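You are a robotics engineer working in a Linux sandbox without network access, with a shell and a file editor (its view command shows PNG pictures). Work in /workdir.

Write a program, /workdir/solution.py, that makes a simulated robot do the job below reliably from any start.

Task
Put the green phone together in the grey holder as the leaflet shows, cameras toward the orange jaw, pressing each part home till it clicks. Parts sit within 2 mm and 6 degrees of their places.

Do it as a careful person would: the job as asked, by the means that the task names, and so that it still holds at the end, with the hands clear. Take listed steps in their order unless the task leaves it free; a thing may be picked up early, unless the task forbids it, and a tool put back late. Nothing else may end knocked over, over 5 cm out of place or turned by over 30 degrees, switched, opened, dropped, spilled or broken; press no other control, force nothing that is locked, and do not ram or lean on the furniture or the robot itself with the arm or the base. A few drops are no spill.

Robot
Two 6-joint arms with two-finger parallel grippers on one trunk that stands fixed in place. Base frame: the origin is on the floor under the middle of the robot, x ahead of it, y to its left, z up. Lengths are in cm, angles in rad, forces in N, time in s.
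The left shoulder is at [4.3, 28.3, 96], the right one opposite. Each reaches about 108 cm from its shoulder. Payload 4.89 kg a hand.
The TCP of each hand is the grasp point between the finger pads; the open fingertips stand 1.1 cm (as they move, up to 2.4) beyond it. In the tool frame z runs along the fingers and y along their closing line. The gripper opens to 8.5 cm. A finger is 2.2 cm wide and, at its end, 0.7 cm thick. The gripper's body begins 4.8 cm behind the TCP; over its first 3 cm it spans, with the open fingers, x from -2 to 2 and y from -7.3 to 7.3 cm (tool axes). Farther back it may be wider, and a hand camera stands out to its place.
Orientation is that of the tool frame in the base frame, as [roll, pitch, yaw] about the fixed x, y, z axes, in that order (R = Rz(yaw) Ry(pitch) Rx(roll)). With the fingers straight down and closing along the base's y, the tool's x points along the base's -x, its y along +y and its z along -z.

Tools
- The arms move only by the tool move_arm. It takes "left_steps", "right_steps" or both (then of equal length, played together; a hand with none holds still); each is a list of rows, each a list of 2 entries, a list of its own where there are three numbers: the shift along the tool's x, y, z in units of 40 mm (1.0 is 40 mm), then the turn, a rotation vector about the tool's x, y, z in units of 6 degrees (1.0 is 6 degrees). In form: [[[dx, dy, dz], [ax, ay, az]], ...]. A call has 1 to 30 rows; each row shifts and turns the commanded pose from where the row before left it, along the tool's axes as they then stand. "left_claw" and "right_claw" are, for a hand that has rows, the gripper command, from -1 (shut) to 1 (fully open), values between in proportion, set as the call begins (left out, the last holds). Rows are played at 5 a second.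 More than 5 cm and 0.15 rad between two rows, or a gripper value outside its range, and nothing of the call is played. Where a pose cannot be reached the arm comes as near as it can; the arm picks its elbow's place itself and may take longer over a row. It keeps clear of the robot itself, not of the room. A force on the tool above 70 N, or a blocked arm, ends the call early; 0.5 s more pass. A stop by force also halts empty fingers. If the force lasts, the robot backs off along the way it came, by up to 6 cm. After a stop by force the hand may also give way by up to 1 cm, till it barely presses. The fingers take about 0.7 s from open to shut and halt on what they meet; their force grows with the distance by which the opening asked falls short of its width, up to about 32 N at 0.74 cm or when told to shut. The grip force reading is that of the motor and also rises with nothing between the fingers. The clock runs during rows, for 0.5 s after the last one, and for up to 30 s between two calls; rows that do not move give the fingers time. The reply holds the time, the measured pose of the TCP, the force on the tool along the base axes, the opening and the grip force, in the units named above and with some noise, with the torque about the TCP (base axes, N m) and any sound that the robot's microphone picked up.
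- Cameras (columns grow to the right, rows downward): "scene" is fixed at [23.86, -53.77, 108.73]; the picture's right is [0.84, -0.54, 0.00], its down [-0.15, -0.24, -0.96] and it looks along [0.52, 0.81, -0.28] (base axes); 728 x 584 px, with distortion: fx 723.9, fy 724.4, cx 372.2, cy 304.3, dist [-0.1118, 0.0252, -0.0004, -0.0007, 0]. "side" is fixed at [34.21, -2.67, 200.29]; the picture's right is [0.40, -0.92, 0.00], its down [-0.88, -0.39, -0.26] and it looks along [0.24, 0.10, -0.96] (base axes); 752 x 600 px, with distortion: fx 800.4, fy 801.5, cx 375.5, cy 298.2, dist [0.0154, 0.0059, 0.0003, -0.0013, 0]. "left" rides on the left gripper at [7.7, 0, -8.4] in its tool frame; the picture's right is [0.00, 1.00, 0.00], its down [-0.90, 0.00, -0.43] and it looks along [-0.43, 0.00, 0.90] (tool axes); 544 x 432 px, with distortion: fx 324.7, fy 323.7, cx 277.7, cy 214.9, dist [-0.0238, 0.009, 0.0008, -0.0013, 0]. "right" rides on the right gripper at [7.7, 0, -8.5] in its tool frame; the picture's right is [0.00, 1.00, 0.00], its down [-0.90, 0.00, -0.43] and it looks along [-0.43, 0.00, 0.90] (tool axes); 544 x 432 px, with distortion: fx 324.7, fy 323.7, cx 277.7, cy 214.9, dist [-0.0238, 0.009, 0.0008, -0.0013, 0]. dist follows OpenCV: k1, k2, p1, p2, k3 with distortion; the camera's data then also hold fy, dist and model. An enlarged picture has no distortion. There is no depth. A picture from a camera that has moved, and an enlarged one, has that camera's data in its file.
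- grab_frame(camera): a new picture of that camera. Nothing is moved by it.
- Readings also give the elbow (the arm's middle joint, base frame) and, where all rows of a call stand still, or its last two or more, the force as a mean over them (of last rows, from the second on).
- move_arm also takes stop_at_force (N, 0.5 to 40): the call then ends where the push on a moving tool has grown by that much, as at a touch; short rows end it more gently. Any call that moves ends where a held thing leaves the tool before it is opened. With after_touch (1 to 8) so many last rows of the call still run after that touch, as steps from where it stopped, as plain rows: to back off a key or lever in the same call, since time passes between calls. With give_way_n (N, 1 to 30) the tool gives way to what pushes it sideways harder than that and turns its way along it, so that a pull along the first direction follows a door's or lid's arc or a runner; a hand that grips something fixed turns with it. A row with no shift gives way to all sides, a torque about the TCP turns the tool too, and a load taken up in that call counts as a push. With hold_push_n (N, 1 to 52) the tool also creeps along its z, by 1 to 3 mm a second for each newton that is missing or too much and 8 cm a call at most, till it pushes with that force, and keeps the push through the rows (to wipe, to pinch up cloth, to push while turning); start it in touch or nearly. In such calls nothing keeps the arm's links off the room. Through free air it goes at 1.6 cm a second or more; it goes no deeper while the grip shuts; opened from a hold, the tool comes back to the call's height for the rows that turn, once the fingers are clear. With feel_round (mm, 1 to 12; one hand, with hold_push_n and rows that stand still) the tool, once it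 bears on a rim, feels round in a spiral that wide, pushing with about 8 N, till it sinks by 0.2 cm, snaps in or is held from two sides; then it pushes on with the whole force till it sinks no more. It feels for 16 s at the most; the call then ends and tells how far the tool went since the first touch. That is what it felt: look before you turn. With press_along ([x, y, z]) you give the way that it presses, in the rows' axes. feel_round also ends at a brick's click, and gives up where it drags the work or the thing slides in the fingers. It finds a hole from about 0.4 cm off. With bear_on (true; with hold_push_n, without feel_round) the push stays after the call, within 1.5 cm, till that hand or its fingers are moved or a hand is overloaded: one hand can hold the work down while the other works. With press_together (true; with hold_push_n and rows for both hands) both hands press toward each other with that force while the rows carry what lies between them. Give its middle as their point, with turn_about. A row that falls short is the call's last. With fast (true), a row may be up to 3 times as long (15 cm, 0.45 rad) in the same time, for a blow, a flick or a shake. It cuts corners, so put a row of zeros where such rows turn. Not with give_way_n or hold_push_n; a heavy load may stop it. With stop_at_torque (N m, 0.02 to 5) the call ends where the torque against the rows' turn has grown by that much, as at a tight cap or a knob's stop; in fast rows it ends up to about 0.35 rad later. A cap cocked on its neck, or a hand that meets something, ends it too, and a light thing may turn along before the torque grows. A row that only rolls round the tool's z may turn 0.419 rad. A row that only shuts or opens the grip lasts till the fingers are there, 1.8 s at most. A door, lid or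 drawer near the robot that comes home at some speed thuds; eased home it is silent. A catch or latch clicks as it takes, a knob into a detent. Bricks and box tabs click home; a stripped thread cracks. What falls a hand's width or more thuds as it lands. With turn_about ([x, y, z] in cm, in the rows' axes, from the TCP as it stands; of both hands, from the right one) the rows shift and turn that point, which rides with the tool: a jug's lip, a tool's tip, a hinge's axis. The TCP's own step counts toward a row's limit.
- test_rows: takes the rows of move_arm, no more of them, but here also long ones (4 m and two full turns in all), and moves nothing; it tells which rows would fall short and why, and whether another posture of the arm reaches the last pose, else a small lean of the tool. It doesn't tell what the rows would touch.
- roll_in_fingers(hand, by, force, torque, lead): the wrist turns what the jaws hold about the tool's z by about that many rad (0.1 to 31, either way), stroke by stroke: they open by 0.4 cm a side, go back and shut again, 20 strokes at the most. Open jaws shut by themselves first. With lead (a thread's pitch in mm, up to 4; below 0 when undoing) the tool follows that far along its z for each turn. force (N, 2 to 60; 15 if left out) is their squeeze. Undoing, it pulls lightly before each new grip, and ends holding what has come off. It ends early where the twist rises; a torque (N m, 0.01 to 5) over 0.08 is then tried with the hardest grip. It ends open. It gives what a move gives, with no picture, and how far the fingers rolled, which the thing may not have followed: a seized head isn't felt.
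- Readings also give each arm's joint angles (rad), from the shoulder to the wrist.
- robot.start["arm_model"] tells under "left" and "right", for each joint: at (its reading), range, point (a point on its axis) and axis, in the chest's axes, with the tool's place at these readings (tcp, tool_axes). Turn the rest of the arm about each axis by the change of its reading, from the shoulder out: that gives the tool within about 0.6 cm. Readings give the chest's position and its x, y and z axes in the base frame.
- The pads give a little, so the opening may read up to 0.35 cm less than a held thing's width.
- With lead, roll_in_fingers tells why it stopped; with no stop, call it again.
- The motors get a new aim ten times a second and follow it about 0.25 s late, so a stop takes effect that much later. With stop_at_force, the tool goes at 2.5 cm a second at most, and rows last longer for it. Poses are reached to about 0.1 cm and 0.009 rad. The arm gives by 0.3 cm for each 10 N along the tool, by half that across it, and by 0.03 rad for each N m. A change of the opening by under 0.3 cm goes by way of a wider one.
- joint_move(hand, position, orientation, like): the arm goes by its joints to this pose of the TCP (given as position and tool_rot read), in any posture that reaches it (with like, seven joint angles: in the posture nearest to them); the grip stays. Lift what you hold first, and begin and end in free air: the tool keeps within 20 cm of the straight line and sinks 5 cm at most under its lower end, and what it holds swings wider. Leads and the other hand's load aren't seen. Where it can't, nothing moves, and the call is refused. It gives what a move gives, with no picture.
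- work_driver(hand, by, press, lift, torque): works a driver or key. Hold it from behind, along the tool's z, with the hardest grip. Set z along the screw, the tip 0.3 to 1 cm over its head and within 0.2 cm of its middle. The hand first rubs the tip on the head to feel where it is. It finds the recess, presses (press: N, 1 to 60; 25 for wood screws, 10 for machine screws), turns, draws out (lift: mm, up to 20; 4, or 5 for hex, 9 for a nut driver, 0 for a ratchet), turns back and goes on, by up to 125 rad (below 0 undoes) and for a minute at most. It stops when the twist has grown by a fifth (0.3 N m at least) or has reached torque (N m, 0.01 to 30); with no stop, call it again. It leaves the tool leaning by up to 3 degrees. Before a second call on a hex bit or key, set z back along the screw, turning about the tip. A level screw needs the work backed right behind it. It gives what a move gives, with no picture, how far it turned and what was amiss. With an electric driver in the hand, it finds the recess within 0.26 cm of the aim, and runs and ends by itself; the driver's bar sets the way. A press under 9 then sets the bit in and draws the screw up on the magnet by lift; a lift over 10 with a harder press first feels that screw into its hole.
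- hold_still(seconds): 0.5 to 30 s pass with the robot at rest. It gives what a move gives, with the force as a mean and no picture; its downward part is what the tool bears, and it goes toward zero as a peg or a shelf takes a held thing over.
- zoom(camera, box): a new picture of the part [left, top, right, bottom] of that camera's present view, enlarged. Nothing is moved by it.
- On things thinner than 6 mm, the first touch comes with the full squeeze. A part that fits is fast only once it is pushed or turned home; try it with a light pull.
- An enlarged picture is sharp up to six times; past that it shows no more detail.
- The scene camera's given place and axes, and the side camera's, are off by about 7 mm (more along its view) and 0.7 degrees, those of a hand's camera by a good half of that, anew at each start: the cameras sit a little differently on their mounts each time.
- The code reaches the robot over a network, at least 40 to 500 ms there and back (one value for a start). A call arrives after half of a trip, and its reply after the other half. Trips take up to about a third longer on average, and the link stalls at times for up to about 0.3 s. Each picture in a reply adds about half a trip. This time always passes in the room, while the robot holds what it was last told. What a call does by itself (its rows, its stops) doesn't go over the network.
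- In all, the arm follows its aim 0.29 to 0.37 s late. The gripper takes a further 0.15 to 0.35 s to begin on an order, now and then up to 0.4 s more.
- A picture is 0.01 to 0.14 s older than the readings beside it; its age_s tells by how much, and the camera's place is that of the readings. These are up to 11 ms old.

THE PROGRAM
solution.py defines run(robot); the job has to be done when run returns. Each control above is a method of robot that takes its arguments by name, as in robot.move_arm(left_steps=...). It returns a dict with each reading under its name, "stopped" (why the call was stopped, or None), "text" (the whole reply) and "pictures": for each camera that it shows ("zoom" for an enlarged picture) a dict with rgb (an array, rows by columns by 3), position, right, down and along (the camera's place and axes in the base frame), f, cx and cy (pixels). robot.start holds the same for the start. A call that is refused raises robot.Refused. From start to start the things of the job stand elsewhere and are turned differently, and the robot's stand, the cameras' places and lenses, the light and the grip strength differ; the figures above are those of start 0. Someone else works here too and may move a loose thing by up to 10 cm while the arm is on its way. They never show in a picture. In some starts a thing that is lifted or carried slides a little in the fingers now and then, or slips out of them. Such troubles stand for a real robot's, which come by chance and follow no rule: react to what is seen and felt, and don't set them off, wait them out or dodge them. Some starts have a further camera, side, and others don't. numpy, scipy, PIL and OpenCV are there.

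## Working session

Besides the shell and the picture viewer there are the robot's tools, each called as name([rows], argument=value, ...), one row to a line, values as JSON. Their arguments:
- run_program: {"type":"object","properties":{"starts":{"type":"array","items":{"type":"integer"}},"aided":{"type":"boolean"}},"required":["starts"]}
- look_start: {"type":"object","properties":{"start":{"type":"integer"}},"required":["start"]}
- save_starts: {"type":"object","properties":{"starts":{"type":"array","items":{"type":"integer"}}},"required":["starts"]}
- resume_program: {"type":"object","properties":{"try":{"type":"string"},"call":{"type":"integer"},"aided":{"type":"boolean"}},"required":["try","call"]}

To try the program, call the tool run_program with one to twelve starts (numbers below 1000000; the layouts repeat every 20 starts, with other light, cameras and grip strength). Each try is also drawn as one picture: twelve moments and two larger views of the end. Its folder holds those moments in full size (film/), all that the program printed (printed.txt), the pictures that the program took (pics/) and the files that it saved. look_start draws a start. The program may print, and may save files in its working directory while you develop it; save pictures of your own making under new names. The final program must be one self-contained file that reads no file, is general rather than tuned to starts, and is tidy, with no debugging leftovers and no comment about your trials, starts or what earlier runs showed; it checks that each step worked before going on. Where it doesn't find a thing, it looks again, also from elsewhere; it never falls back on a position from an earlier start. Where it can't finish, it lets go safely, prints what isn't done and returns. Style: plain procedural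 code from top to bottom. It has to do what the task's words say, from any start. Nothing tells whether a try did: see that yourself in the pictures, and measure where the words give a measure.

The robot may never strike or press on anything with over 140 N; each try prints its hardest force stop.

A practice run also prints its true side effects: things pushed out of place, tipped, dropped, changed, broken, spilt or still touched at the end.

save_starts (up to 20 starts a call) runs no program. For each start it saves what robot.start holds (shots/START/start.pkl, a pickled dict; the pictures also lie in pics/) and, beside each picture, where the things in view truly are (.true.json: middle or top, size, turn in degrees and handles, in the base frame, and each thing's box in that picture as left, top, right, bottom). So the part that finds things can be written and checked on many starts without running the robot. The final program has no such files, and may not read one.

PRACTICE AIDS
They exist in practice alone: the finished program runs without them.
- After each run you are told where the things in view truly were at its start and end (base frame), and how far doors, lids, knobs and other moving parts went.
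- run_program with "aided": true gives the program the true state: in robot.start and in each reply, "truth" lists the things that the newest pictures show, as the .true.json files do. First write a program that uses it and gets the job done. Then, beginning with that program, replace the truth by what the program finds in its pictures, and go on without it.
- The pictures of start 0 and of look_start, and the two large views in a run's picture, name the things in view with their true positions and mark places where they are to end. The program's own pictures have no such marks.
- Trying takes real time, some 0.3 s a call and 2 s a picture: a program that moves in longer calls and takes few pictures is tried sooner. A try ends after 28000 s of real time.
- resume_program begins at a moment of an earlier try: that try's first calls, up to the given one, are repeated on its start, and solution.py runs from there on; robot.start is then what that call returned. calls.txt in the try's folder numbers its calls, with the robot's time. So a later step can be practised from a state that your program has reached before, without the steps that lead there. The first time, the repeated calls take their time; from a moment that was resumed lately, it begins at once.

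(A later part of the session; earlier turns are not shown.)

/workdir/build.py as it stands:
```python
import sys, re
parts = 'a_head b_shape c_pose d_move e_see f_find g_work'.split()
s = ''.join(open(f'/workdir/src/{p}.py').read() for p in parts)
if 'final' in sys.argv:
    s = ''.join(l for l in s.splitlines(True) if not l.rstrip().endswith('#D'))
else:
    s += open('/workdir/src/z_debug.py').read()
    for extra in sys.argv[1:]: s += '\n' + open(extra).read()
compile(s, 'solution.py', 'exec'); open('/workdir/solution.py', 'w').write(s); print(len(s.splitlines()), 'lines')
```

```bash
cd /workdir; cat src/d_move.py src/e_see.py src/f_find.py
```

```text
# ---------------------------------------------------------------- moving

DOWN = np.diag([-1.0, 1.0, -1.0, 1.0])
HALF_FINGER = 1.1
WIDE_OPEN = 8.5
ARM_STRETCH = 80.7


def tip(opening):
    """How far the fingertips stand beyond the TCP."""
    return 2.43 - 5.7 * (1 - np.sqrt(1 - ((opening - 1.16) / 11.4) ** 2))


def make_hand(robot, side):
    arm = robot.start['arm_model'][side]
    joints, across = np.array(arm['point']), np.array(arm['axis'][1])
    hand = dict(robot=robot, side=side, sign=1 if side == 'left' else -1, mount=np.zeros(6),
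                clicked=False, popped=False,
                shoulder=robot.start['chest position'] + joints[0] @ robot.start['chest axes'],
                wrist_aside=abs((joints[6] - joints[0]) @ across),
                wrist_link=norm(np.cross(joints[6] - joints[5], arm['axis'][6])),
                wrist_back=abs((arm['tcp'] - joints[5]) @ arm['axis'][6]))
    take_readings(hand, robot.start)
    hand['aim'] = hand['pose'].copy()
    return hand


def take_readings(hand, reply):
    side = hand['side']
    roll, pitch, yaw = np.degrees(reply[side + '_tool_rot'])
    hand['pose'] = placed(reply[side + '_position'], yaw, pitch, roll)
    hand['opening'] = reply[side + '_opening']
    hand['squeeze'] = reply[side + '_grasp_force']
    hand['push'] = reply[side + '_wrist_force'][2]
    hand['reply'] = reply #D


def reaches(hand, tool):
    """Whether the arm gets to this pose of the tool with its elbow still a little bent."""
    wrist = apply(tool, [0, 0, -hand['wrist_back']]) - hand['shoulder']
    bearing = np.arctan2(wrist[1], wrist[0]) + hand['sign'] * np.arcsin(hand['wrist_aside'] / norm(wrist[:2]))
    across = np.array([-np.sin(bearing), np.cos(bearing), 0])
    link = np.cross(tool[:3, 2], across)
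    return norm(wrist - across * (wrist @ across) - hand['wrist_link'] * link / norm(link)) < ARM_STRETCH


def move(hand, goal, opening=None, stride=4.0, still=0, **options):
    """A straight move. Rows count from the pose last commanded, so the hand keeps track of that."""
    start, side = hand['aim'], hand['side']
    shift = goal[:3, 3] - start[:3, 3]
    turn = Rotation.from_matrix(start[:3, :3].T @ goal[:3, :3]).as_rotvec()
    count = int(np.clip(np.ceil(max(norm(shift) / stride, norm(turn) / 0.14)), 1, 30 - still))
    rows = [[(shift @ nudged(start, np.r_[0, 0, 0, turn * i / count])[:3, :3] / count / 4).tolist(),
             (np.degrees(turn) / count / 6).tolist()] for i in range(count)]
    options[side + '_steps'] = rows + [[[0, 0, 0], [0, 0, 0]]] * still
    if opening is not None:
        options[side + '_claw'] = float(np.clip(opening / 4.26 - 1, -1, 1))
    reply = hand['robot'].move_arm(**options)
    take_readings(hand, reply)
    hand['clicked'] |= 'snap' in reply['text']
    hand['popped'] |= 'pop' in reply['text']
    miss = hand['pose'][:3, 3] - goal[:3, 3]
    askew = norm(hand['pose'][:3, :3] - goal[:3, :3]) > 0.02
    if askew or reply['stopped'] or norm(miss) > 0.6:
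        hand['aim'] = shifted(goal, miss) if not askew else hand['pose'].copy()
    else:
        hand['aim'] = shifted(goal, 0.7 * miss)
    say(hand, goal, miss, options) #D
    return reply


def settle(hand, goal, within=0.04):
    """Repeats a move till the hand stands close enough, or bears on something."""
    for _ in range(8):
        if hand['push'] > 2.5 or norm((hand['pose'][:3, 3] - goal[:3, 3]) * [1, 1, 0.6]) < within:
            return
        move(hand, goal)


def touch(hand, goal, force=3):
    """Goes slowly toward the goal, and tells whether something was met on the way."""
    return move(hand, goal, stride=0.15, stop_at_force=force)['stopped'] is not None or hand['push'] > 2.5


def rise(hand, height, opening=None):
    """Goes straight up till the fingertips are at this height."""
    move(hand, lifted(hand['aim'], max(0, height - apply(hand['pose'], [0, 0, tip(hand['opening'])])[2])), opening, 1.5)


def park(hand):
    home = placed([52, 40 * hand['sign'], 100]) @ DOWN
    if norm(hand['pose'][:3, 3] - home[:3, 3]) > 1:
        move(hand, home)


# ---------------------------------------------------------------- pictures

CAMERA = placed([7.7, 0, -8.45], yaw=90, roll=-25.5)
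PICTURE = np.array([544, 432])
CLEAR = 4.3


def snap(hand, point, size):
    """An enlarged picture, about size cm high, round this point."""
    lens = hand['robot'].start['pictures'][hand['side']]
    ray = apply(inv(hand['pose'] @ CAMERA), point)
    extent = PICTURE * np.clip(size * lens['f'] / ray[2] / PICTURE[1], 0.17, 0.995)
    middle = [lens['cx'], lens['cy']] + lens['f'] * ray[:2] / ray[2]
    corner = np.clip(middle - extent / 2, 0, PICTURE - extent)
    box = [int(edge) for edge in np.r_[corner, corner + extent]]
    shot = hand['robot'].zoom(camera=hand['side'], box=box)
    picture = shot['pictures']['zoom']
    given = hand['pose'] @ CAMERA
    given[:3, :3] = Rotation.from_matrix(np.c_[picture['right'], picture['down'], picture['along']]).as_matrix()
    view = dict(rgb=picture['rgb'], f=picture['f'], centre=np.array([picture['cx'], picture['cy']]),
                given=given, camera=nudged(given, hand['mount']), tool=hand['pose'], opening=hand['opening'])
    view['truth'] = shot.get('truth'); view['side'] = hand['side']; view['index'] = len(LOG); view['position'] = picture['position']; LOG.append(view) #D
    return view


def viewpoint(hand, point, size, aside=0.0, yaw=0.0, roll=0.0, least_lean=0):
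    """A pose of the tool that shows the point clear of the fingers, leaning as little as the reach allows."""
    distance = max(14.5, 1.45 * size)
    for lean in range(least_lean, 46, 2):
        for back in range(30):
            slant = np.radians(29) - np.arctan(size / 2 / (distance + back))
            seen_at = CAMERA[:3, 3] + (distance + back) * np.array([-np.sin(slant), 0, np.cos(slant)])
            tool = (placed(point, pitch=-lean) @ placed(roll=roll) @ placed(yaw=yaw) @ DOWN
                    @ placed([0, aside, 0] - seen_at))
            if apply(tool, [[x, y, 2.4] for x in (-1.1, 1.1) for y in (-4, 4)])[:, 2].min() > hand['table'] + CLEAR:
                break
        if reaches(hand, tool):
            return tool
    return None


def look(hand, point, size, slants, opening=None):
    """Pictures of the point from those of these viewpoints that the arm reaches."""
    views = []
    for slant in slants:
        tool = viewpoint(hand, point, size, **slant)
        if tool is not None:
            move(hand, tool, opening, still=2)
            views.append(snap(hand, point, size))
    return views


def project(view, points):
    rays = apply(inv(view['camera']), points)
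    return view['centre'] + view['f'] * rays[..., :2] / rays[..., 2:]


def fingers(view):
    """The hand's own fingers, as a shape that hides things, with its pose."""
    half, end, solids = view['opening'] / 2, tip(view['opening']), []
    for sign in (1, -1):
        for x, inner, outer, back, front in ((1.15, -0.03, 0.75, 3.8, -0.03), (0.9, 0.5, 1.5, 6, 0.4), (2, 0.1, 4, 9, 3.6)):
            solids.append(block(-x, x, *sorted((sign * (half + inner), sign * (half + outer))),
                                end - back, end - front, HIDDEN))
    return np.array(solids), view['tool']


def cast(view, pixels, scene):
    """What these pixels should show: the depth, the colour, and which solid of which thing."""
    rays = np.c_[(pixels - view['centre']) / view['f'], np.ones(len(pixels))]
    rows = np.arange(len(pixels))
    depth, colour, owner = np.full(len(rows), np.inf), np.full((len(rows), 3), np.nan), np.full((len(rows), 2), -1)
    for thing, (solids, pose) in enumerate(scene):
        camera = inv(pose) @ view['camera']
        eye, way = camera[:3, 3], rays @ camera[:3, :3].T + 1e-12
        low, high = (solids[:, :3] - eye) / way[:, None], (solids[:, 3:6] - eye) / way[:, None]
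        near = np.minimum(low, high)
        enter = near.max(2)
        hit = (enter <= np.maximum(low, high).min(2)) & (enter > 0)
        for j in np.flatnonzero(solids[:, 6]):
            off_middle = eye[:2] + enter[:, j, None] * way[:, :2] - (solids[j, :2] + solids[j, 3:5]) / 2
            hit[:, j] &= norm(off_middle, axis=1) < (solids[j, 3] - solids[j, 0]) / 2
        enter[~hit] = np.inf
        first = enter.argmin(1)
        closer = enter[rows, first] < depth
        shade = np.where(near[rows, first].argmax(1) == 2, 1.0, 0.55)
        depth[closer] = enter[rows, first][closer]
        colour[closer] = (solids[first, 7:] * shade[:, None])[closer]
        owner[closer] = np.c_[np.full(len(rows), thing), first][closer]
    return depth, colour, owner


# ---------------------------------------------------------------- fitting a shape's edges

def outline(solids, spacing):
    """Points along the level edges: their solid, their place in it as fractions, the edge's direction.

    The sides of bright solids mirror what is round them, so only their upper edges count."""
    found = []
    for j, solid in enumerate(solids):
        size = solid[3:6] - solid[:3]
        if solid[6]:
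            for angle in np.linspace(0, 2 * np.pi, int(np.pi * size[0] / spacing) + 4, endpoint=False):
                found.append([j, (1 + np.cos(angle)) / 2, (1 + np.sin(angle)) / 2, 1, -np.sin(angle), np.cos(angle), 0])
            continue
        for level in (1, 0) if size[2] > 0.05 and solid[7:].max() < BRIGHT else (1,):
            for axis in (0, 1):
                count = round(size[axis] / spacing)
                for part in (np.arange(count) + 1) / (count + 1):
                    for side in (0, 1):
                        found.append([j, *((side, part) if axis else (part, side)), level, 1 - axis, axis, 0])
    found = np.array(found)
    return found[:, 0].astype(int), found[:, 1:4], found[:, 4:]


def match_edges(view, solids, pose, others, reach):
    """For each edge point that should be visible, the nearest fitting edge within reach (cm) in the picture."""
    scale = view['f'] / apply(inv(view['camera']), pose[:3, 3])[2]
    reach = max(2, round(reach * scale))
    solid, fraction, along = outline(solids, 6 / scale)
    points = solids[solid, :3] + fraction * (solids[solid, 3:6] - solids[solid, :3])
    pixels = project(view, apply(pose, points))
    along = project(view, apply(pose, points + 0.01 * along)) - pixels
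    along /= norm(along, axis=1)[:, None]
    across = along[:, ::-1] * [1, -1]
    depth = apply(inv(view['camera']) @ pose, points)[:, 2]

    scene = [(solids, pose), fingers(view)] + others
    sides = [cast(view, pixels + step * across, scene) for step in (0.6, -0.6)]
    own = [(owner[:, 0] == 0) & (owner[:, 1] == solid) & (abs(far - depth) < 0.06 + 3 / scale) for far, _, owner in sides]
    clear = [(far > depth - 0.3) & ~(colour[:, 0] < 0) for far, colour, _ in sides]
    step = sides[0][1] - sides[1][1]
    unknown = np.isnan(step[:, 0])
    contrast = norm(np.nan_to_num(step), axis=1)
    shows = ((own[0] != own[1]) | (own[0] & (solids[solid, 7:].max(1) >= BRIGHT))) & clear[0] & clear[1]
    shows &= (unknown | (contrast > 35)) & ((pixels > 4) & (pixels < PICTURE - 5)).all(1)
    if not shows.any():
        return None
    points, pixels, along, across, step, unknown, contrast = (
        a[shows] for a in (points, pixels, along, across, step, unknown, contrast))

    image = cv2.GaussianBlur(view['rgb'].astype(np.float32), (0, 0), 0.9)
    offsets = np.arange(-reach - 1.5, reach + 1.6, 0.5)
    profile = 0
    for slide in (-1.5, 0, 1.5):
        at = (pixels[:, None] + offsets[:, None] * across[:, None] + slide * along[:, None]).astype(np.float32)
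        profile = profile + cv2.remap(image, at, None, cv2.INTER_LINEAR, borderMode=cv2.BORDER_REPLICATE) / 3
    slope = (profile[:, 4:] - profile[:, :-4]) / 2
    expected = np.nan_to_num(step) / np.maximum(contrast, 1)[:, None]
    strength = np.where(unknown[:, None], norm(slope, axis=2), (slope * expected[:, None]).sum(2))
    peak = (strength[:, 1:-1] >= strength[:, :-2]) & (strength[:, 1:-1] > strength[:, 2:])
    offsets = offsets[3:-3]
    best = (np.sqrt(np.maximum(strength[:, 1:-1], 0)) * peak * np.exp(-0.5 * (offsets / reach) ** 2)).argmax(1)
    rows = np.arange(len(best))
    before, top, after = (strength[rows, best + k] for k in range(3))
    offset = offsets[best] + 0.25 * (before - after) / np.minimum(before - 2 * top + after, -1e-6)
    found = peak[rows, best] & (top > 2.5)
    return dict(points=points, across=across, offset=np.where(found, offset, np.inf), softness=max(0.6, reach / 4),
                solid=solid[shows], fraction=fraction[shows], pixels=pixels, #D
                marked=~unknown)


def edge_slopes(view, pose, edges):
    """How the edge points move across their edges, in pixels, when the thing or the camera is nudged."""
    relative = inv(view['camera']) @ pose
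    rays = apply(relative, edges['points'])
    pull = np.c_[edges['across'], -(edges['across'] * rays[:, :2]).sum(1) / rays[:, 2]] * view['f'] / rays[:, 2:]
    own = pull @ relative[:3, :3]
    return np.c_[own, np.cross(edges['points'], own)], -np.c_[pull, np.cross(rays, pull)]


def remount(views, mount, change):
    mount += change
    for view in views:
        view['camera'] = nudged(view['given'], mount)


def fit(views, solids, guess, doubt, reach, others=(), mount=None):
    """The pose at which the shape's edges lie on those of the pictures, and the share of them that do.

    doubt: how far the guess may be off, in cm and rad along its own axes. With a hand's mount given,
    the camera's place on the hand is fitted too, and the mount is changed to it."""
    cameras = [view['camera'] for view in views]
    doubt = np.r_[doubt, np.repeat([0.4, 0.01], 3) * (mount is not None), np.full(3 * len(views), 0.013)]
    state = np.zeros(len(doubt))
    reaches_tried = [reach, 0.7 * reach, 0.45 * reach, 0.25 * reach, 0.12 * reach, 0, 0]
    for attempt, reach in enumerate(reaches_tried):
        change = state * doubt
        pose = nudged(guess, change[:6])
        slopes, offsets, softness, marked = [], [], [], []
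        for i, view in enumerate(views):
            own = slice(12 + 3 * i, 15 + 3 * i)
            view = dict(view, camera=nudged(cameras[i], change[6:12] + np.r_[change[own], 0, 0, 0]))
            edges = match_edges(view, solids, pose, list(others), reach)
            views[i]['edges'] = edges #D
            if edges is None:
                return guess, 0.0
            slope = np.zeros((len(edges['offset']), len(doubt)))
            slope[:, :6], slope[:, 6:12] = edge_slopes(view, pose, edges)
            slope[:, own] = slope[:, 6:9]
            slopes.append(slope * doubt)
            offsets.append(edges['offset'])
            softness.append(np.full(len(slope), edges['softness']))
            marked.append(edges['marked'])
        if attempt == len(reaches_tried) - 1:
            break
        slopes, offsets, softness = np.vstack(slopes), np.concatenate(offsets), np.concatenate(softness)
        found = np.isfinite(offsets)
        slopes, offsets, softness, step = slopes[found], offsets[found], softness[found], np.zeros(len(doubt))
        for _ in range(12):
            weight = 0.25 / (softness ** 2 + (slopes @ step - offsets) ** 2)
            step = np.linalg.solve(slopes.T @ (slopes * weight[:, None]) + np.eye(len(doubt)),
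                                   slopes.T @ (weight * offsets) - state)
        state += step
    if mount is not None:
        remount(views, mount, change[6:12])
    shares = [np.mean(abs(offset[chosen]) < 1.2) for offset, mark in zip(offsets, marked)
              for chosen in (mark, np.ones_like(mark)) if chosen.sum() > 10]
    return pose, min(shares, default=0.0)


# ---------------------------------------------------------------- matching a shape's sketch

def steps_of(rgb):
    """The picture's changes of colour along both of its axes, evened out in strength."""
    image = np.log(cv2.GaussianBlur(rgb.astype(np.float32), (0, 0), 0.8) + 25)
    dx, dy = cv2.Sobel(image, -1, 1, 0) / 8, cv2.Sobel(image, -1, 0, 1) / 8
    strength = np.sqrt((dx ** 2 + dy ** 2).sum(2, keepdims=True) + 0.06 ** 2)
    return dx / strength, dy / strength


def tint_of(rgb):
    image = np.log(rgb.astype(np.float32) + 25)
    return image[..., ::2] - image[..., 1:2]


def sketch(solids, yaw, slant, scale, side):
    """The shape as it looks in a picture flattened onto the level of its top, and the pixels it covers."""
    image, mask = np.zeros((3 * side, 3 * side, 3), np.uint8), np.zeros((3 * side, 3 * side), np.uint8)
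    circle = np.exp(1j * np.linspace(0, 2 * np.pi, 20))
    for solid in solids[np.argsort(solids[:, 5], kind='stable')]:
        corners = solid[[[0, 1], [3, 1], [3, 4], [0, 4]]]
        if solid[6]:
            corners = corners.mean(0) + np.c_[circle.real, circle.imag] * (solid[3] - solid[0]) / 2
        corners = corners @ placed(yaw=yaw)[:2, :2].T
        foot, top = (np.int32(48 * (scale * (corners + slant * (z - solids[:, 5].max()))[:, ::-1] + side / 2) - 8)
                     for z in solid[[2, 5]])
        hull = cv2.convexHull(np.r_[foot, top])
        cv2.fillConvexPoly(mask, hull, 255, shift=4)
        cv2.fillConvexPoly(image, hull, (0.7 * solid[7:]).tolist(), shift=4)
        cv2.fillConvexPoly(image, top, solid[7:].tolist(), shift=4)
    image, mask = (cv2.resize(a, (side, side), interpolation=cv2.INTER_AREA) for a in (image, mask))
    return image, mask.astype(np.float32) / 255


def candidates(view, solids, middle, radius, yaws, count=1):
    """The likeliest poses of the shape, upright, within radius of middle and at its height, each with its score."""
    top, length = solids[:, 5].max(), 2 * np.hypot(*solids[0, 3:5])
    ray = middle - view['camera'][:3, 3]
    sharpness = view['f'] / norm(ray)
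    scale = min(np.clip(60 / length, 4, 22), sharpness)
    side = int(scale * (length + 2 * top) + 6) | 1
    half = int(radius * scale) + side // 2
    x, y = np.meshgrid(*(at + np.arange(-half, half + 1) / scale for at in middle[:2]), indexing='ij')
    pixels = project(view, np.dstack([x, y, np.full_like(x, middle[2] + top)])).astype(np.float32)
    flat = cv2.remap(cv2.GaussianBlur(view['rgb'], (0, 0), 0.4 * sharpness / scale), pixels, None, cv2.INTER_LINEAR,
                     borderMode=cv2.BORDER_REPLICATE)
    dx, dy = steps_of(flat)
    layers = np.dstack([dx, dy, (dx ** 2 - dy ** 2).sum(2), (2 * dx * dy).sum(2), (dx ** 2 + dy ** 2).sum(2)])
    layers *= ((pixels > 0) & (pixels < PICTURE - 1)).all(2, keepdims=True)
    layers = np.dstack([layers, tint_of(flat), (tint_of(flat) ** 2).sum(2)])
    padded = (fft.next_fast_len(len(x), real=True),) * 2
    spectrum = fft.rfft2(layers, padded, axes=(0, 1))
    span = len(x) - side + 1
    best, best_yaw = np.full((span, span), -1.0), np.zeros((span, span))
    for yaw in yaws:
        image, mask = sketch(solids, yaw, -ray[:2] / ray[2], scale, side)
        dx, dy = steps_of(image)
        busy, inner = (dx ** 2 + dy ** 2).sum(2), cv2.erode(mask, np.ones((3, 3))) ** 4
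        pattern = np.dstack([dx, dy]) * inner[..., None] / (busy * inner).sum()
        rx, ry = (cv2.Sobel(cv2.GaussianBlur(mask, (0, 0), 0.8), -1, *order) for order in ((1, 0), (0, 1)))
        rim = np.dstack([rx ** 2 - ry ** 2, 2 * rx * ry]) / (np.hypot(rx, ry)[..., None] + 1e-6) / np.hypot(rx, ry).sum()
        plain = inner * (1 - cv2.dilate(busy, np.ones((3, 3)))) ** 2
        tint, spread = tint_of(image), 0.5 * inner[..., None] / inner.sum()
        template = np.dstack([0.6 * pattern, 0.4 * rim, -0.3 * plain / (plain.sum() + 10), 2 * tint * spread, -spread])
        product = spectrum * fft.rfft2(template.astype(np.float32), padded, axes=(0, 1)).conj()
        score = fft.irfft2(product.sum(2), padded)[:span, :span] - (tint ** 2 * spread).sum()
        best_yaw[score > best] = yaw
        best = np.maximum(best, score)
    peaks = np.argwhere(best == cv2.dilate(best, np.ones((side // 2, side // 2))))
    peaks = peaks[np.argsort(-best[tuple(peaks.T)])[:count]]
    return [(best[i, j], placed([x[i + side // 2, 0], y[0, j + side // 2], middle[2]], best_yaw[i, j])) for i, j in peaks]


def line_up(views, solids, guess, radius, yaws, mount=None):
    """A first pose from where the sketch matches in each picture; a mount given is changed to suit it too."""
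    matches = [candidates(view, solids, guess[:3, 3], radius, yaws)[0][1] for view in views]
    top = [0, 0, solids[:, 5].max()]
    pixels = [project(view, apply(match, top)) for view, match in zip(views, matches)]
    doubt = np.r_[3, 3, 1, np.repeat([0.4, 0.01], 3) * (mount is not None)]

    def misses(state):
        change = state * doubt
        point = matches[0][:3, 3] + top + change[:3]
        return np.r_[state, np.ravel([(project(dict(view, camera=nudged(view['camera'], change[3:])), point) - pixel) / 2
                                      for view, pixel in zip(views, pixels)])]

    change = least_squares(misses, np.zeros(9)).x * doubt
    if mount is not None:
        remount(views, mount, change[3:])
    yaw = np.angle(sum(match[0, 0] + 1j * match[1, 0] for match in matches), deg=True)
    return placed(matches[0][:3, 3] + change[:3], yaw)
```

```bash
cd /workdir; cat src/g_work.py src/z_debug.py
```

```text
# ---------------------------------------------------------------- finding the things

# The parts in the leaflet's order. For each: its place (the frame's on the holder, the others' on the frame),
# where along u it is gripped, and how far under its foot the fingertips reach then.
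PARTS = {
    'frame': ((0, 0, 2.0), 0, 0.45),
    'main board': ((3.833, -0.879, 0.35), 0, 0.35),
    'earpiece': ((5.775, -0.062, 0.35), 0, 0.12),
    'main camera': ((5.433, 1.823, 0.35), 0, 0.1),
    'wide camera': ((3.83, 1.823, 0.35), -0.35, 0.12),
    'usb board': ((-5.63, 1.111, 0.35), 0, 0.35),
    'vibration motor': ((-4.378, 1.612, 0.35), 0, 0.15),
    'loudspeaker': ((-5.038, -1.587, 0.35), 0, 0.12),
    'battery': ((-0.686, 0, 0.35), 0, 0.3),
    'board cover': ((3.833, -0.879, 0.65), 0, 0.35),
    'port cover': ((-5.63, 1.111, 0.65), 0, 0.35),
    'back shell': ((0, 0, 0.35), 0, 0.05),
}
TABLE_GUESS = 74
TABLE_SPOTS = [(80, 5), (75, -20), (75, 30), (60, 5), (90, 5)]
SPOTS_ROUND_HOLDER = [(-5, -16), (-5, 17), (0, 0), (-16, 0), (-16, -20), (-16, 20), (-3, -32), (-3, 32), (8, -14), (8, 14)]
STEREO = [dict(aside=3), dict(aside=-3)]
ALL_ROUND = [dict(yaw=70), dict(roll=22), dict(aside=3), dict(least_lean=30), dict(roll=-22), dict(yaw=-70)]
GOOD_SHARE = 0.6


def size_of(name):
    """How much a close picture of the thing has to show."""
    return max(4.5, 2 * np.hypot(*SHAPES[name][0, 3:5]) + 1)


def is_large(name):
    return size_of(name) > 6


def width_of(name):
    return 2 * SHAPES[name][0, 4]


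def place_of(hand, name):
    """Where the part belongs, by what this hand's camera has seen."""
    return hand['holder' if name == 'frame' else 'frame'] @ placed(PARTS[name][0])


def built_before(hand, name):
    """The holder and the parts that go in before this one, as shapes with their poses."""
    earlier = list(PARTS)[:list(PARTS).index(name)]
    return [(SHAPES['holder'], hand['holder'])] + [
        (SHAPES[part], hand['frame'] if part == 'frame' else place_of(hand, part)) for part in earlier]


def make_room(hands, hand):
    for other in hands:
        if other is not hand:
            park(other)


def nearer_hand(hands, point):
    return min(hands, key=lambda hand: norm(hand['shoulder'] - point))


def calibrate(hands, hand, name, guess, others=()):
    """Looks at a standing thing from all round: that gives its pose, and the camera's place on the hand."""
    make_room(hands, hand)
    solids, mount = SHAPES[name], hand['mount'].copy()
    for _ in range(2):
        views = look(hand, guess[:3, 3] + [0, 0, solids[:, 5].max()], size_of(name), ALL_ROUND, WIDE_OPEN)
        if len(views) < 4:
            break
        pose = line_up(views, solids, guess, 2.5, yaw_of(guess) + np.arange(-8, 9, 2), hand['mount'])
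        for reach in (0.35, 0.12):
            pose, share = fit(views, solids, pose, [1, 1, 1, 0, 0, 0.05], reach, others, hand['mount'])
        note('calibrate', hand, name, pose, share, views, hand['mount']) #D
        if share > GOOD_SHARE:
            return pose
        hand['mount'][:] = mount
    return None


def find_holder(hands):
    """Gives each hand the holder's pose and the table's height."""
    for spot in TABLE_SPOTS:
        point = np.array([*spot, TABLE_GUESS], float)
        scout = nearer_hand(hands, point)
        make_room(hands, scout)
        for view in look(scout, point, 38, [{}], WIDE_OPEN):
            score, pose = candidates(view, SHAPES['holder'], point, 25, range(0, 360, 6))[0]
            note('scout', scout, 'holder', pose, score, [view]) #D
            if score < 0.2:
                continue
            for hand in sorted(hands, key=lambda hand: hand is not scout):
                pose = hand['holder'] = calibrate(hands, hand, 'holder', pose)
                if pose is None:
                    break
                hand['table'] = pose[2, 3]
            else:
                return
    raise RuntimeError('the holder was not found')


def measure(hand, name, guess):
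    """The part's pose from two close pictures, or None if it isn't near the guess."""
    solids, others = SHAPES[name], built_before(hand, name)
    for _ in range(2):
        views = look(hand, guess[:3, 3], size_of(name), STEREO, min(width_of(name) + 1, WIDE_OPEN))
        if len(views) < 2:
            return None
        rough = line_up(views, solids, guess, 1.5, yaw_of(guess) + np.arange(-15, 16, 3))
        reach = 0.1 + 0.02 * size_of(name)
        pose, share = max((fit(views, solids, start, [1, 1, 1, 0.1, 0.1, 0.1], reach, others) for start in (rough, guess)),
                          key=lambda fitted: fitted[1])
        note('measure', hand, name, pose, share, views, guess) #D
        if share > GOOD_SHARE:
            return pose
        if norm(rough[:3, 3] - guess[:3, 3]) < 0.5:
            return None
        guess = rough
    return None


def is_built_in(hand, name, pose):
    """Whether what was taken for the part is just the top of something that is already in the holder."""
    for solids, at in built_before(hand, name):
        top = apply(inv(at) @ pose, [0, 0, SHAPES[name][:, 5].max()])
        if ((top[:2] > solids[:, :2]).all(1) & (top < solids[:, 3:6] + [0, 0, 0.08]).all(1)).any():
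            return True
    return False


def search(hands, name, last_seen):
    """Looks the bench over for a loose part, first where it was last seen. Gives the hand that saw it, and its pose."""
    holder = hands[0]['holder']
    spots = [apply(holder, [u, v, 1.2]) for u, v in SPOTS_ROUND_HOLDER]
    if is_large(name):
        spots[:2] = spots[1], spots[0]
    if last_seen is not None:
        spots.insert(0, np.r_[last_seen[:2, 3], spots[0][2]])
    for slant in ({}, dict(least_lean=16, yaw=30)):
        for point in spots:
            scout, size = nearer_hand(hands, point), 38 if is_large(name) else 28
            make_room(hands, scout)
            for view in look(scout, point, size, [slant], WIDE_OPEN):
                for score, guess in candidates(view, SHAPES[name], point, 0.55 * size, range(0, 360, 10), 3):
                    note('scout', scout, name, guess, score, [view]) #D
                    hand = plan_grip(hands, name, guess)[0]
                    if score < 0.25 or hand is None:
                        continue
                    make_room(hands, hand)
                    pose = measure(hand, name, guess)
                    if pose is not None and not is_built_in(hand, name, pose):
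                        return hand, pose
    raise RuntimeError(f'the {name} was not found')


# ---------------------------------------------------------------- handling the parts

def grip_on(name, lean, along):
    """The tool's pose in the part's axes. The more it leans, the nearer to the fingertips' lower corner it grips."""
    slope = np.tan(np.radians(lean))
    from_corner = min(HALF_FINGER, 0.17 / (slope + 1e-9))
    return (placed([along, 0, from_corner * slope / 2 - PARTS[name][2]], pitch=-lean) @ DOWN
            @ placed([from_corner - HALF_FINGER, 0, -tip(width_of(name))]))


def plan_grip(hands, name, pose, misses=0):
    """The hand and the grip that reach both the part and its place with the least lean.

    After a miss the grip is tried toward the part's ends, where the fingers may have more room."""
    half = SHAPES[name][0, 3]
    near, far = min(half / 2 + 0.2, 2.5), min(half + 0.5, 5.8)
    for lean in range(0, 31, 2):
        grip = grip_on(name, lean, (PARTS[name][1], near, -near, far, -far)[misses % 5])
        for hand in sorted(hands, key=lambda hand: norm(hand['shoulder'] - pose[:3, 3])):
            if all(reaches(hand, lifted(end @ grip, 3)) for end in (pose, place_of(hand, name))):
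                return hand, grip
    return None, None


def holds(hand, name):
    return hand['squeeze'] > 2 and abs(hand['opening'] - width_of(name)) < 0.2


def let_go(hand, name):
    """Opens the fingers a little, while they bear lightly on what is under them, and draws them up."""
    move(hand, lifted(hand['aim'], -0.12), width_of(name) + 0.35, still=1)
    note('released', hand, name, hand['pose'], 0, []) #D
    rise(hand, hand['table'] + CLEAR)


def pick(hand, name, pose, grip):
    """Grips the part and gives its pose in the tool's axes, or None if that failed.

    A thin part is squeezed only lightly, or it would roll out from between the pads."""
    width, thickness, gap = width_of(name), SHAPES[name][0, 5], 0.8
    move(hand, lifted(pose @ grip, 2), width + gap, still=2)
    view = snap(hand, pose[:3, 3], size_of(name))
    seen, share = fit([view], SHAPES[name], pose, [0.3, 0.3, 0.02, 0.01, 0.01, 0.05], 0.2, built_before(hand, name))
    note('check', hand, name, seen, share, [view], pose) #D
    if share < GOOD_SHARE or norm(seen[:3, 3] - pose[:3, 3]) > 0.15:
        rise(hand, hand['table'] + CLEAR)
        return None
    goal = pose @ grip
    move(hand, lifted(goal, 1.1))
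    if not touch(hand, goal):
        settle(hand, goal, 0.06)
    note('down', hand, name, hand['pose'] @ inv(grip), 0, [], pose) #D
    if apply(inv(pose) @ hand['pose'], [0, 0, tip(width + gap)])[2] < thickness:
        for beyond in (0.15, -0.3) if thickness < 0.3 else (0.2, -0.12, -0.6):
            move(hand, hand['aim'], width + beyond)
        if holds(hand, name):
            return inv(hand['pose']) @ pose
        move(hand, hand['aim'], width + gap)
    rise(hand, hand['table'] + CLEAR)
    return None


def see_held(hand, name, held):
    """The part's pose in the tool's axes now, or None: it may have slid along the pads or swung between them."""
    guess, others = hand['pose'] @ held, built_before(hand, name)
    view = snap(hand, guess[:3, 3], size_of(name))
    pose, share = fit([view], SHAPES[name], guess, [0.1, 0.1, 0.015, 0.05, 0.01, 0.005], 0.15, others)
    note('held', hand, name, pose, share, [view], guess) #D
    slid, slid_share = fit([view], SHAPES[name], guess, [0.5, 0.1, 0.3, 0.05, 0.2, 0.005], 0.4, others)
    note('slid', hand, name, slid, slid_share, [view], guess) #D
    if slid_share > share + 0.1:
        pose, share = slid, slid_share
    if share < 0.4:
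        return None
    change = inv(guess) @ pose
    swing = np.degrees(np.arctan2(-change[2, 0], change[0, 0])) if is_large(name) else 0
    return held @ placed(change[:3, 3], pitch=swing)


def set_down(hand, name, held):
    """Carries the held part to its place and leaves it there. Tells whether it got that far."""
    place = place_of(hand, name)
    above = lifted(place, PARTS[name][2])
    rise(hand, place[2, 3] + 1.3)
    for attempt in range(8):
        if not holds(hand, name):
            return False
        move(hand, lifted(above @ inv(held), 1.3 if attempt == 0 else 0.8), stride=2.5, still=1)
        held = see_held(hand, name, held) if holds(hand, name) else None
        if held is None:
            return False
        settle(hand, lifted(above @ inv(held), 0.65))
        touch(hand, lifted(place @ inv(held), -0.3))
        off = (inv(place) @ hand['pose'] @ held)[:3, 3]
        note('touch', hand, name, hand['pose'] @ held, attempt, [], place) #D
        if hand['clicked'] or (abs(off[:2]).max() < 0.045 + 0.008 * attempt and off[2] < PARTS[name][2] + 0.55):
            break
    let_go(hand, name)
    return True


def carry(hand, name, pose, held):
    """Takes the held part from where it lay to its place, and tells where it should be now."""
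    if set_down(hand, name, held):
        return place_of(hand, name)
    lost_at = hand['pose'] @ held
    note('lost', hand, name, lost_at, holds(hand, name), [], pose) #D
    rise(hand, hand['table'] + CLEAR)
    if not holds(hand, name):
        return lost_at
    above = pose @ inv(held)
    above[2, 3] = hand['pose'][2, 3]
    move(hand, above)
    touch(hand, lifted(pose @ inv(held), -0.3))
    let_go(hand, name)
    return pose


def press(hand, name, pose):
    """Presses on the part's middle with an edge of the shut fingertips, harder by steps, till it clicks."""
    for lean in range(12, 40, 2):
        goal = (placed(pose[:3, 3] + [0, 0, SHAPES[name][:, 5].max()], yaw_of(pose), -lean) @ DOWN
                @ placed([-HALF_FINGER, 0, -tip(0)]))
        if reaches(hand, lifted(goal, 1.5)):
            break
    move(hand, lifted(goal, 1.5), 0, still=3)
    settle(hand, lifted(goal, 0.5), 0.1)
    for force in (3, 6, 10, 14):
        touch(hand, lifted(goal, -1.2), force)
        note('press', hand, name, hand['pose'] @ inv(goal) @ pose, force, [], place_of(hand, name)) #D
        if hand['clicked']:
            break
    rise(hand, hand['table'] + CLEAR)


def lies_at(pose, place, shift, turn, height):
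    off = inv(place) @ pose
    return norm(off[:2, 3]) < shift and abs(yaw_of(off)) < turn and off[2, 3] < height and tilt_of(off) < 2 * turn


def put_in(hands, name):
    """Looks where the part is and does what that calls for, till it is seen to be home."""
    for hand in hands:
        hand['clicked'] = False
    guess, pressed, misses = None, False, 0
    for _ in range(14):
        pose = None if guess is None else measure(hand, name, guess)
        if pose is None:
            hand, pose = search(hands, name, guess)
        place = place_of(hand, name)
        note('lies', hand, name, pose, 0, [], place) #D
        if hand['clicked']:
            if lies_at(pose, place, 0.2, 6, 0.2):
                return pose
            hand['clicked'] = False
        if not pressed and lies_at(pose, place, 0.14, 4, 0.45):
            press(hand, name, pose)
            guess, pressed = pose, True
            continue
        hand, grip = plan_grip(hands, name, pose, misses)
        if hand is None:
            raise RuntimeError(f'the {name} lies out of reach')
        make_room(hands, hand)
        held, pressed = pick(hand, name, pose, grip), False
        if held is None:
            guess, misses = pose, misses + 1
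        else:
            guess, misses = carry(hand, name, pose, held), 0
    raise RuntimeError(f'the {name} did not go home')


def press_all(hands, names):
    """A pop means that some catch has let go, so each of these parts is pressed again."""
    for hand in hands:
        hand['popped'] = False
    for name in names:
        hand = nearer_hand(hands, place_of(hands[0], name)[:3, 3])
        make_room(hands, hand)
        hand['clicked'] = False
        press(hand, name, place_of(hand, name))


def withdraw(hand):
    """Sets down whatever the hand still holds, and takes it out of the way."""
    if hand['squeeze'] > 2 and hand['opening'] > 0.5:
        touch(hand, lifted(hand['aim'], hand['table'] - hand['pose'][2, 3]))
        move(hand, hand['aim'], hand['opening'] + 0.5, still=1)
    rise(hand, hand['table'] + CLEAR)
    park(hand)


def run(robot):
    hands = [make_hand(robot, side) for side in ('left', 'right')]
    for hand in hands:
        hand['table'] = TABLE_GUESS
    done = []
    try:
        find_holder(hands)
        for name in PARTS:
            pose = put_in(hands, name)
            if name == 'frame':
                for hand in hands:
                    hand['frame'] = calibrate(hands, hand, name, pose, built_before(hand, name))
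                    if hand['frame'] is None:
                        raise RuntimeError('the frame could not be measured in the holder')
            done.append(name)
            if any(hand['popped'] for hand in hands):
                press_all(hands, done)
        print('The phone is together.')
    except (RuntimeError, robot.Refused) as trouble:
        print(f'Stopped: {trouble}. Not put in: {", ".join(name for name in PARTS if name not in done)}.')
    except Exception: traceback.print_exc() #D
    for hand in hands:
        withdraw(hand)
    dump() #D


def say(hand, goal, miss, options): #D
    r = hand['reply']; s = hand['side'] #D
    extra = [l for l in r['text'].split('\n') if not l.startswith(tuple(a + b for a in ('left', 'right') for b in ('_position', '_tool_rot', '_wrist_force', '_mean force', '_ft_torque', '_opening', '_grasp_force', '_joint angles', '_elbow', ' joints allow')) + ('time:', 'chest position', 'chest axes'))] #D
    COUNT[0] += 1; CALLS.append('%3d %s t %.1f n %d at %s miss %s rot %s F %s w %s %s q4 %.2f %s' % (COUNT[0] + len(LOG), s[0], r['time'], len(options[s + '_steps']), hand['pose'][:3, 3].round(2), miss.round(2), (1000 * Rotation.from_matrix(hand['pose'][:3, :3] @ goal[:3, :3].T).as_rotvec()).round(), r.get(s + '_mean force', r[s + '_wrist_force']), hand['opening'], r[s + '_grasp_force'], r[s + '_joint angles'][3], ' | '.join(e[:18] if e.startswith('stopped in') and 'as much' in e else e for e in extra)[:300])) #D
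CALLS = [] #D
def dump(): #D
    for v in LOG: v['jpg'] = cv2.imencode('.png', v.pop('rgb'))[1]; v.pop('edges', None) #D
    pickle.dump(LOG, open('log.pkl', 'wb')); pickle.dump(NOTES, open('notes.pkl', 'wb')); print('calls', COUNT[0], 'pictures', len(LOG), 'real', round(time.time() - T0)); open('moves.txt', 'w').write('\n'.join(CALLS) + '\n') #D
NOTES = [] #D
T0 = time.time() #D
def note(kind, hand, name, pose, share, views, ref=None): #D
    rel = pose if ref is None or ref.shape != (4, 4) else inv(ref) @ pose #D
    CALLS.append('    # %s %s %s q %.2f %s %s views %s %s' % (kind, hand['side'][0], name, share, rel[:3, 3].round(2), Rotation.from_matrix(rel[:3, :3]).as_euler('xyz', degrees=True).round(1), [v['index'] for v in views], ref if ref is not None and ref.shape == (6,) else '')) #D
    NOTES.append(dict(kind=kind, side=hand['side'], name=name, pose=pose.copy(), share=share, views=[v['index'] for v in views], ref=None if ref is None else ref.copy(), mount=hand['mount'].copy(), holder=hand.get('holder'), frame=hand.get('frame'), time=hand['reply']['time'], tool=hand['pose'], clicked=hand['clicked'], call=COUNT[0] + len(LOG))) #D
COUNT = [0] #D
```

```bash
cd /workdir; python3 build.py; cmp solution.py my/sol_v024.py && echo same; cat summ.py; cat exp16.py; cat dev.py; cat vw.py
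```

```text
1000 lines
same
import sys, pickle, numpy as np, glob
from scipy.spatial.transform import Rotation
from numpy.linalg import inv
np.set_printoptions(suppress=True, linewidth=200, precision=2)
for d in sorted(sum([glob.glob(f'/workdir/runs/{a}*') for a in sys.argv[1:]], [])):
    N = pickle.load(open(d + '/notes.pkl', 'rb')); out = []; last = None
    for n in N:
        if n['name'] != last: out.append('\n  %-9s' % n['name'][:9]); last = n['name']
        k = n['kind']; rel = inv(n['ref']) @ n['pose'] if n['ref'] is not None and n['ref'].shape == (4, 4) else n['pose']
        e = Rotation.from_matrix(rel[:3, :3]).as_euler('xyz', degrees=True); p = rel[:3, 3]
        f = lambda a: ','.join('%d' % round(100 * x) for x in a)
        if k == 'measure': out.append('M%d' % (100 * n['share']))
        elif k == 'scout': out.append('s%d' % (100 * n['share']))
        elif k == 'calibrate': out.append('CAL%s%d' % (n['side'][0], 100 * n['share']))
        elif k == 'check': out.append('%s:c%d' % (n['side'][0], 100 * n['share']))
        elif k == 'held': out.append('h%d' % (100 * n['share']))
        elif k == 'slid' and (abs(p).max() > .15 or abs(e[1]) > 2.5): out.append('SLID%d(%s p%.0f)' % (100 * n['share'], f(p), e[1]))
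        elif k == 'lost': out.append('LOST%d(%s)' % (n['share'], f(p)))
        elif k == 'down' and abs(p).max() > .1: out.append('DOWN(%s)' % f(p))
        elif k == 'touch': out.append('t(%s)' % f(p))
        elif k == 'press': out.append('P%d%s' % (n['share'], '!' * n['clicked']))
        elif k == 'lies' and np.linalg.norm(p) < 2: out.append('[%s %.0f,%.0f,%.0f]' % (f(p), *e))
    lines = ' '.join(out).split('\n')
    if '-a' not in sys.argv: lines = [l for l in lines if l.count(' M') > 3 or 'LOST' in l or 'DOWN' in l or l.count(' s') > 2 or 'P10' in l]
    print(d.split('/')[-1], open(d + '/printed.txt').read().replace('\n', ' ')[:150], *['\n' + l[:700] for l in lines])

RES = []; DROPPED = set(); real_set_down = set_down
KEY = {'frame': 'phone frame', 'battery': 'battery'}
def truth_of(hand, name):
    r = hand['robot'].grab_frame(camera=hand['side']); COUNT[0] += 1
    return [(t['centre'], t['yaw'], t['tilt']) for t in r.get('truth', []) if KEY.get(name, name) in t['name']]
def set_down(hand, name, held):
    if name in DROPPED: return real_set_down(hand, name, held)
    DROPPED.add(name)
    place = place_of(hand, name); rise(hand, place[2, 3] + 1.3)
    a, b = hand['aim'], lifted(place @ inv(held), 1.3 + PARTS[name][2]); f = RNG.uniform(0.05, 1)
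    mid = nudged(a, np.r_[0, 0, 0, f * Rotation.from_matrix(a[:3, :3].T @ b[:3, :3]).as_rotvec()]); mid[:3, 3] = a[:3, 3] + f * (b[:3, 3] - a[:3, 3])
    move(hand, mid, stride=2.5)
    move(hand, hand['aim'], width_of(name) + 0.3, still=1)
    RES.append(dict(name=name, f=round(f, 2), at=(hand['pose'] @ held)[:3, 3].round(1).tolist(), lands=truth_of(hand, name), view=len(LOG)))
    note('drop', hand, name, hand['pose'] @ held, f, [])
    return False
def run(robot):
    global RNG
    RNG = np.random.default_rng(int(abs(robot.start['right_wrist_force'][0]) * 1000 + abs(robot.start['left_wrist_force'][1]) * 77 + robot.start['left_position'][0] * 100))
    hands = [make_hand(robot, side) for side in ('left', 'right')]
    for hand in hands: hand['table'] = TABLE_GUESS
    done = []
    try:
        find_holder(hands)
        for name in PARTS:
            n0 = len(LOG)
            try:
                pose = put_in(hands, name); done.append(name); ok = True
            except RuntimeError as e:
                ok = False; print(e)
                if name == 'frame': break
            if RES and RES[-1]['name'] == name: RES[-1].update(ok=ok, pics=len(LOG) - n0)
            if name == 'frame':
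                for hand in hands: hand['frame'] = calibrate(hands, hand, name, pose, built_before(hand, name))
            if any(hand['popped'] for hand in hands): print('pop at', name); press_all(hands, done)
    except Exception: traceback.print_exc()
    for hand in hands: withdraw(hand)
    pickle.dump(RES, open('res.pkl', 'wb')); dump()
import sys, glob, os
from mont import mont
def source(parts='a_head b_shape c_pose d_move e_see f_find g_work'):
    return ''.join(open(f'/workdir/src/{p}.py').read() for p in parts.split() if os.path.exists(f'/workdir/src/{p}.py'))
exec(source())
def load(run):
    L = pickle.load(open(f'/workdir/runs/{run}/log.pkl', 'rb'))
    for v in L:
        if 'jpg' in v: v['rgb'] = cv2.imdecode(v.pop('jpg'), 1)
    return L
from dev import *
run=glob.glob(f'/workdir/runs/{sys.argv[1]}*')[0].split('/')[-1]; L=load(run); ims=[]
for i in sys.argv[2:]:
    im=L[int(i)]['rgb'][:,:,::-1].copy(); cv2.putText(im,i,(4,20),0,.7,(0,0,255),2); ims.append(im)
mont(ims,'/workdir/my/t.png',min(4,len(ims)),(400,318))
```

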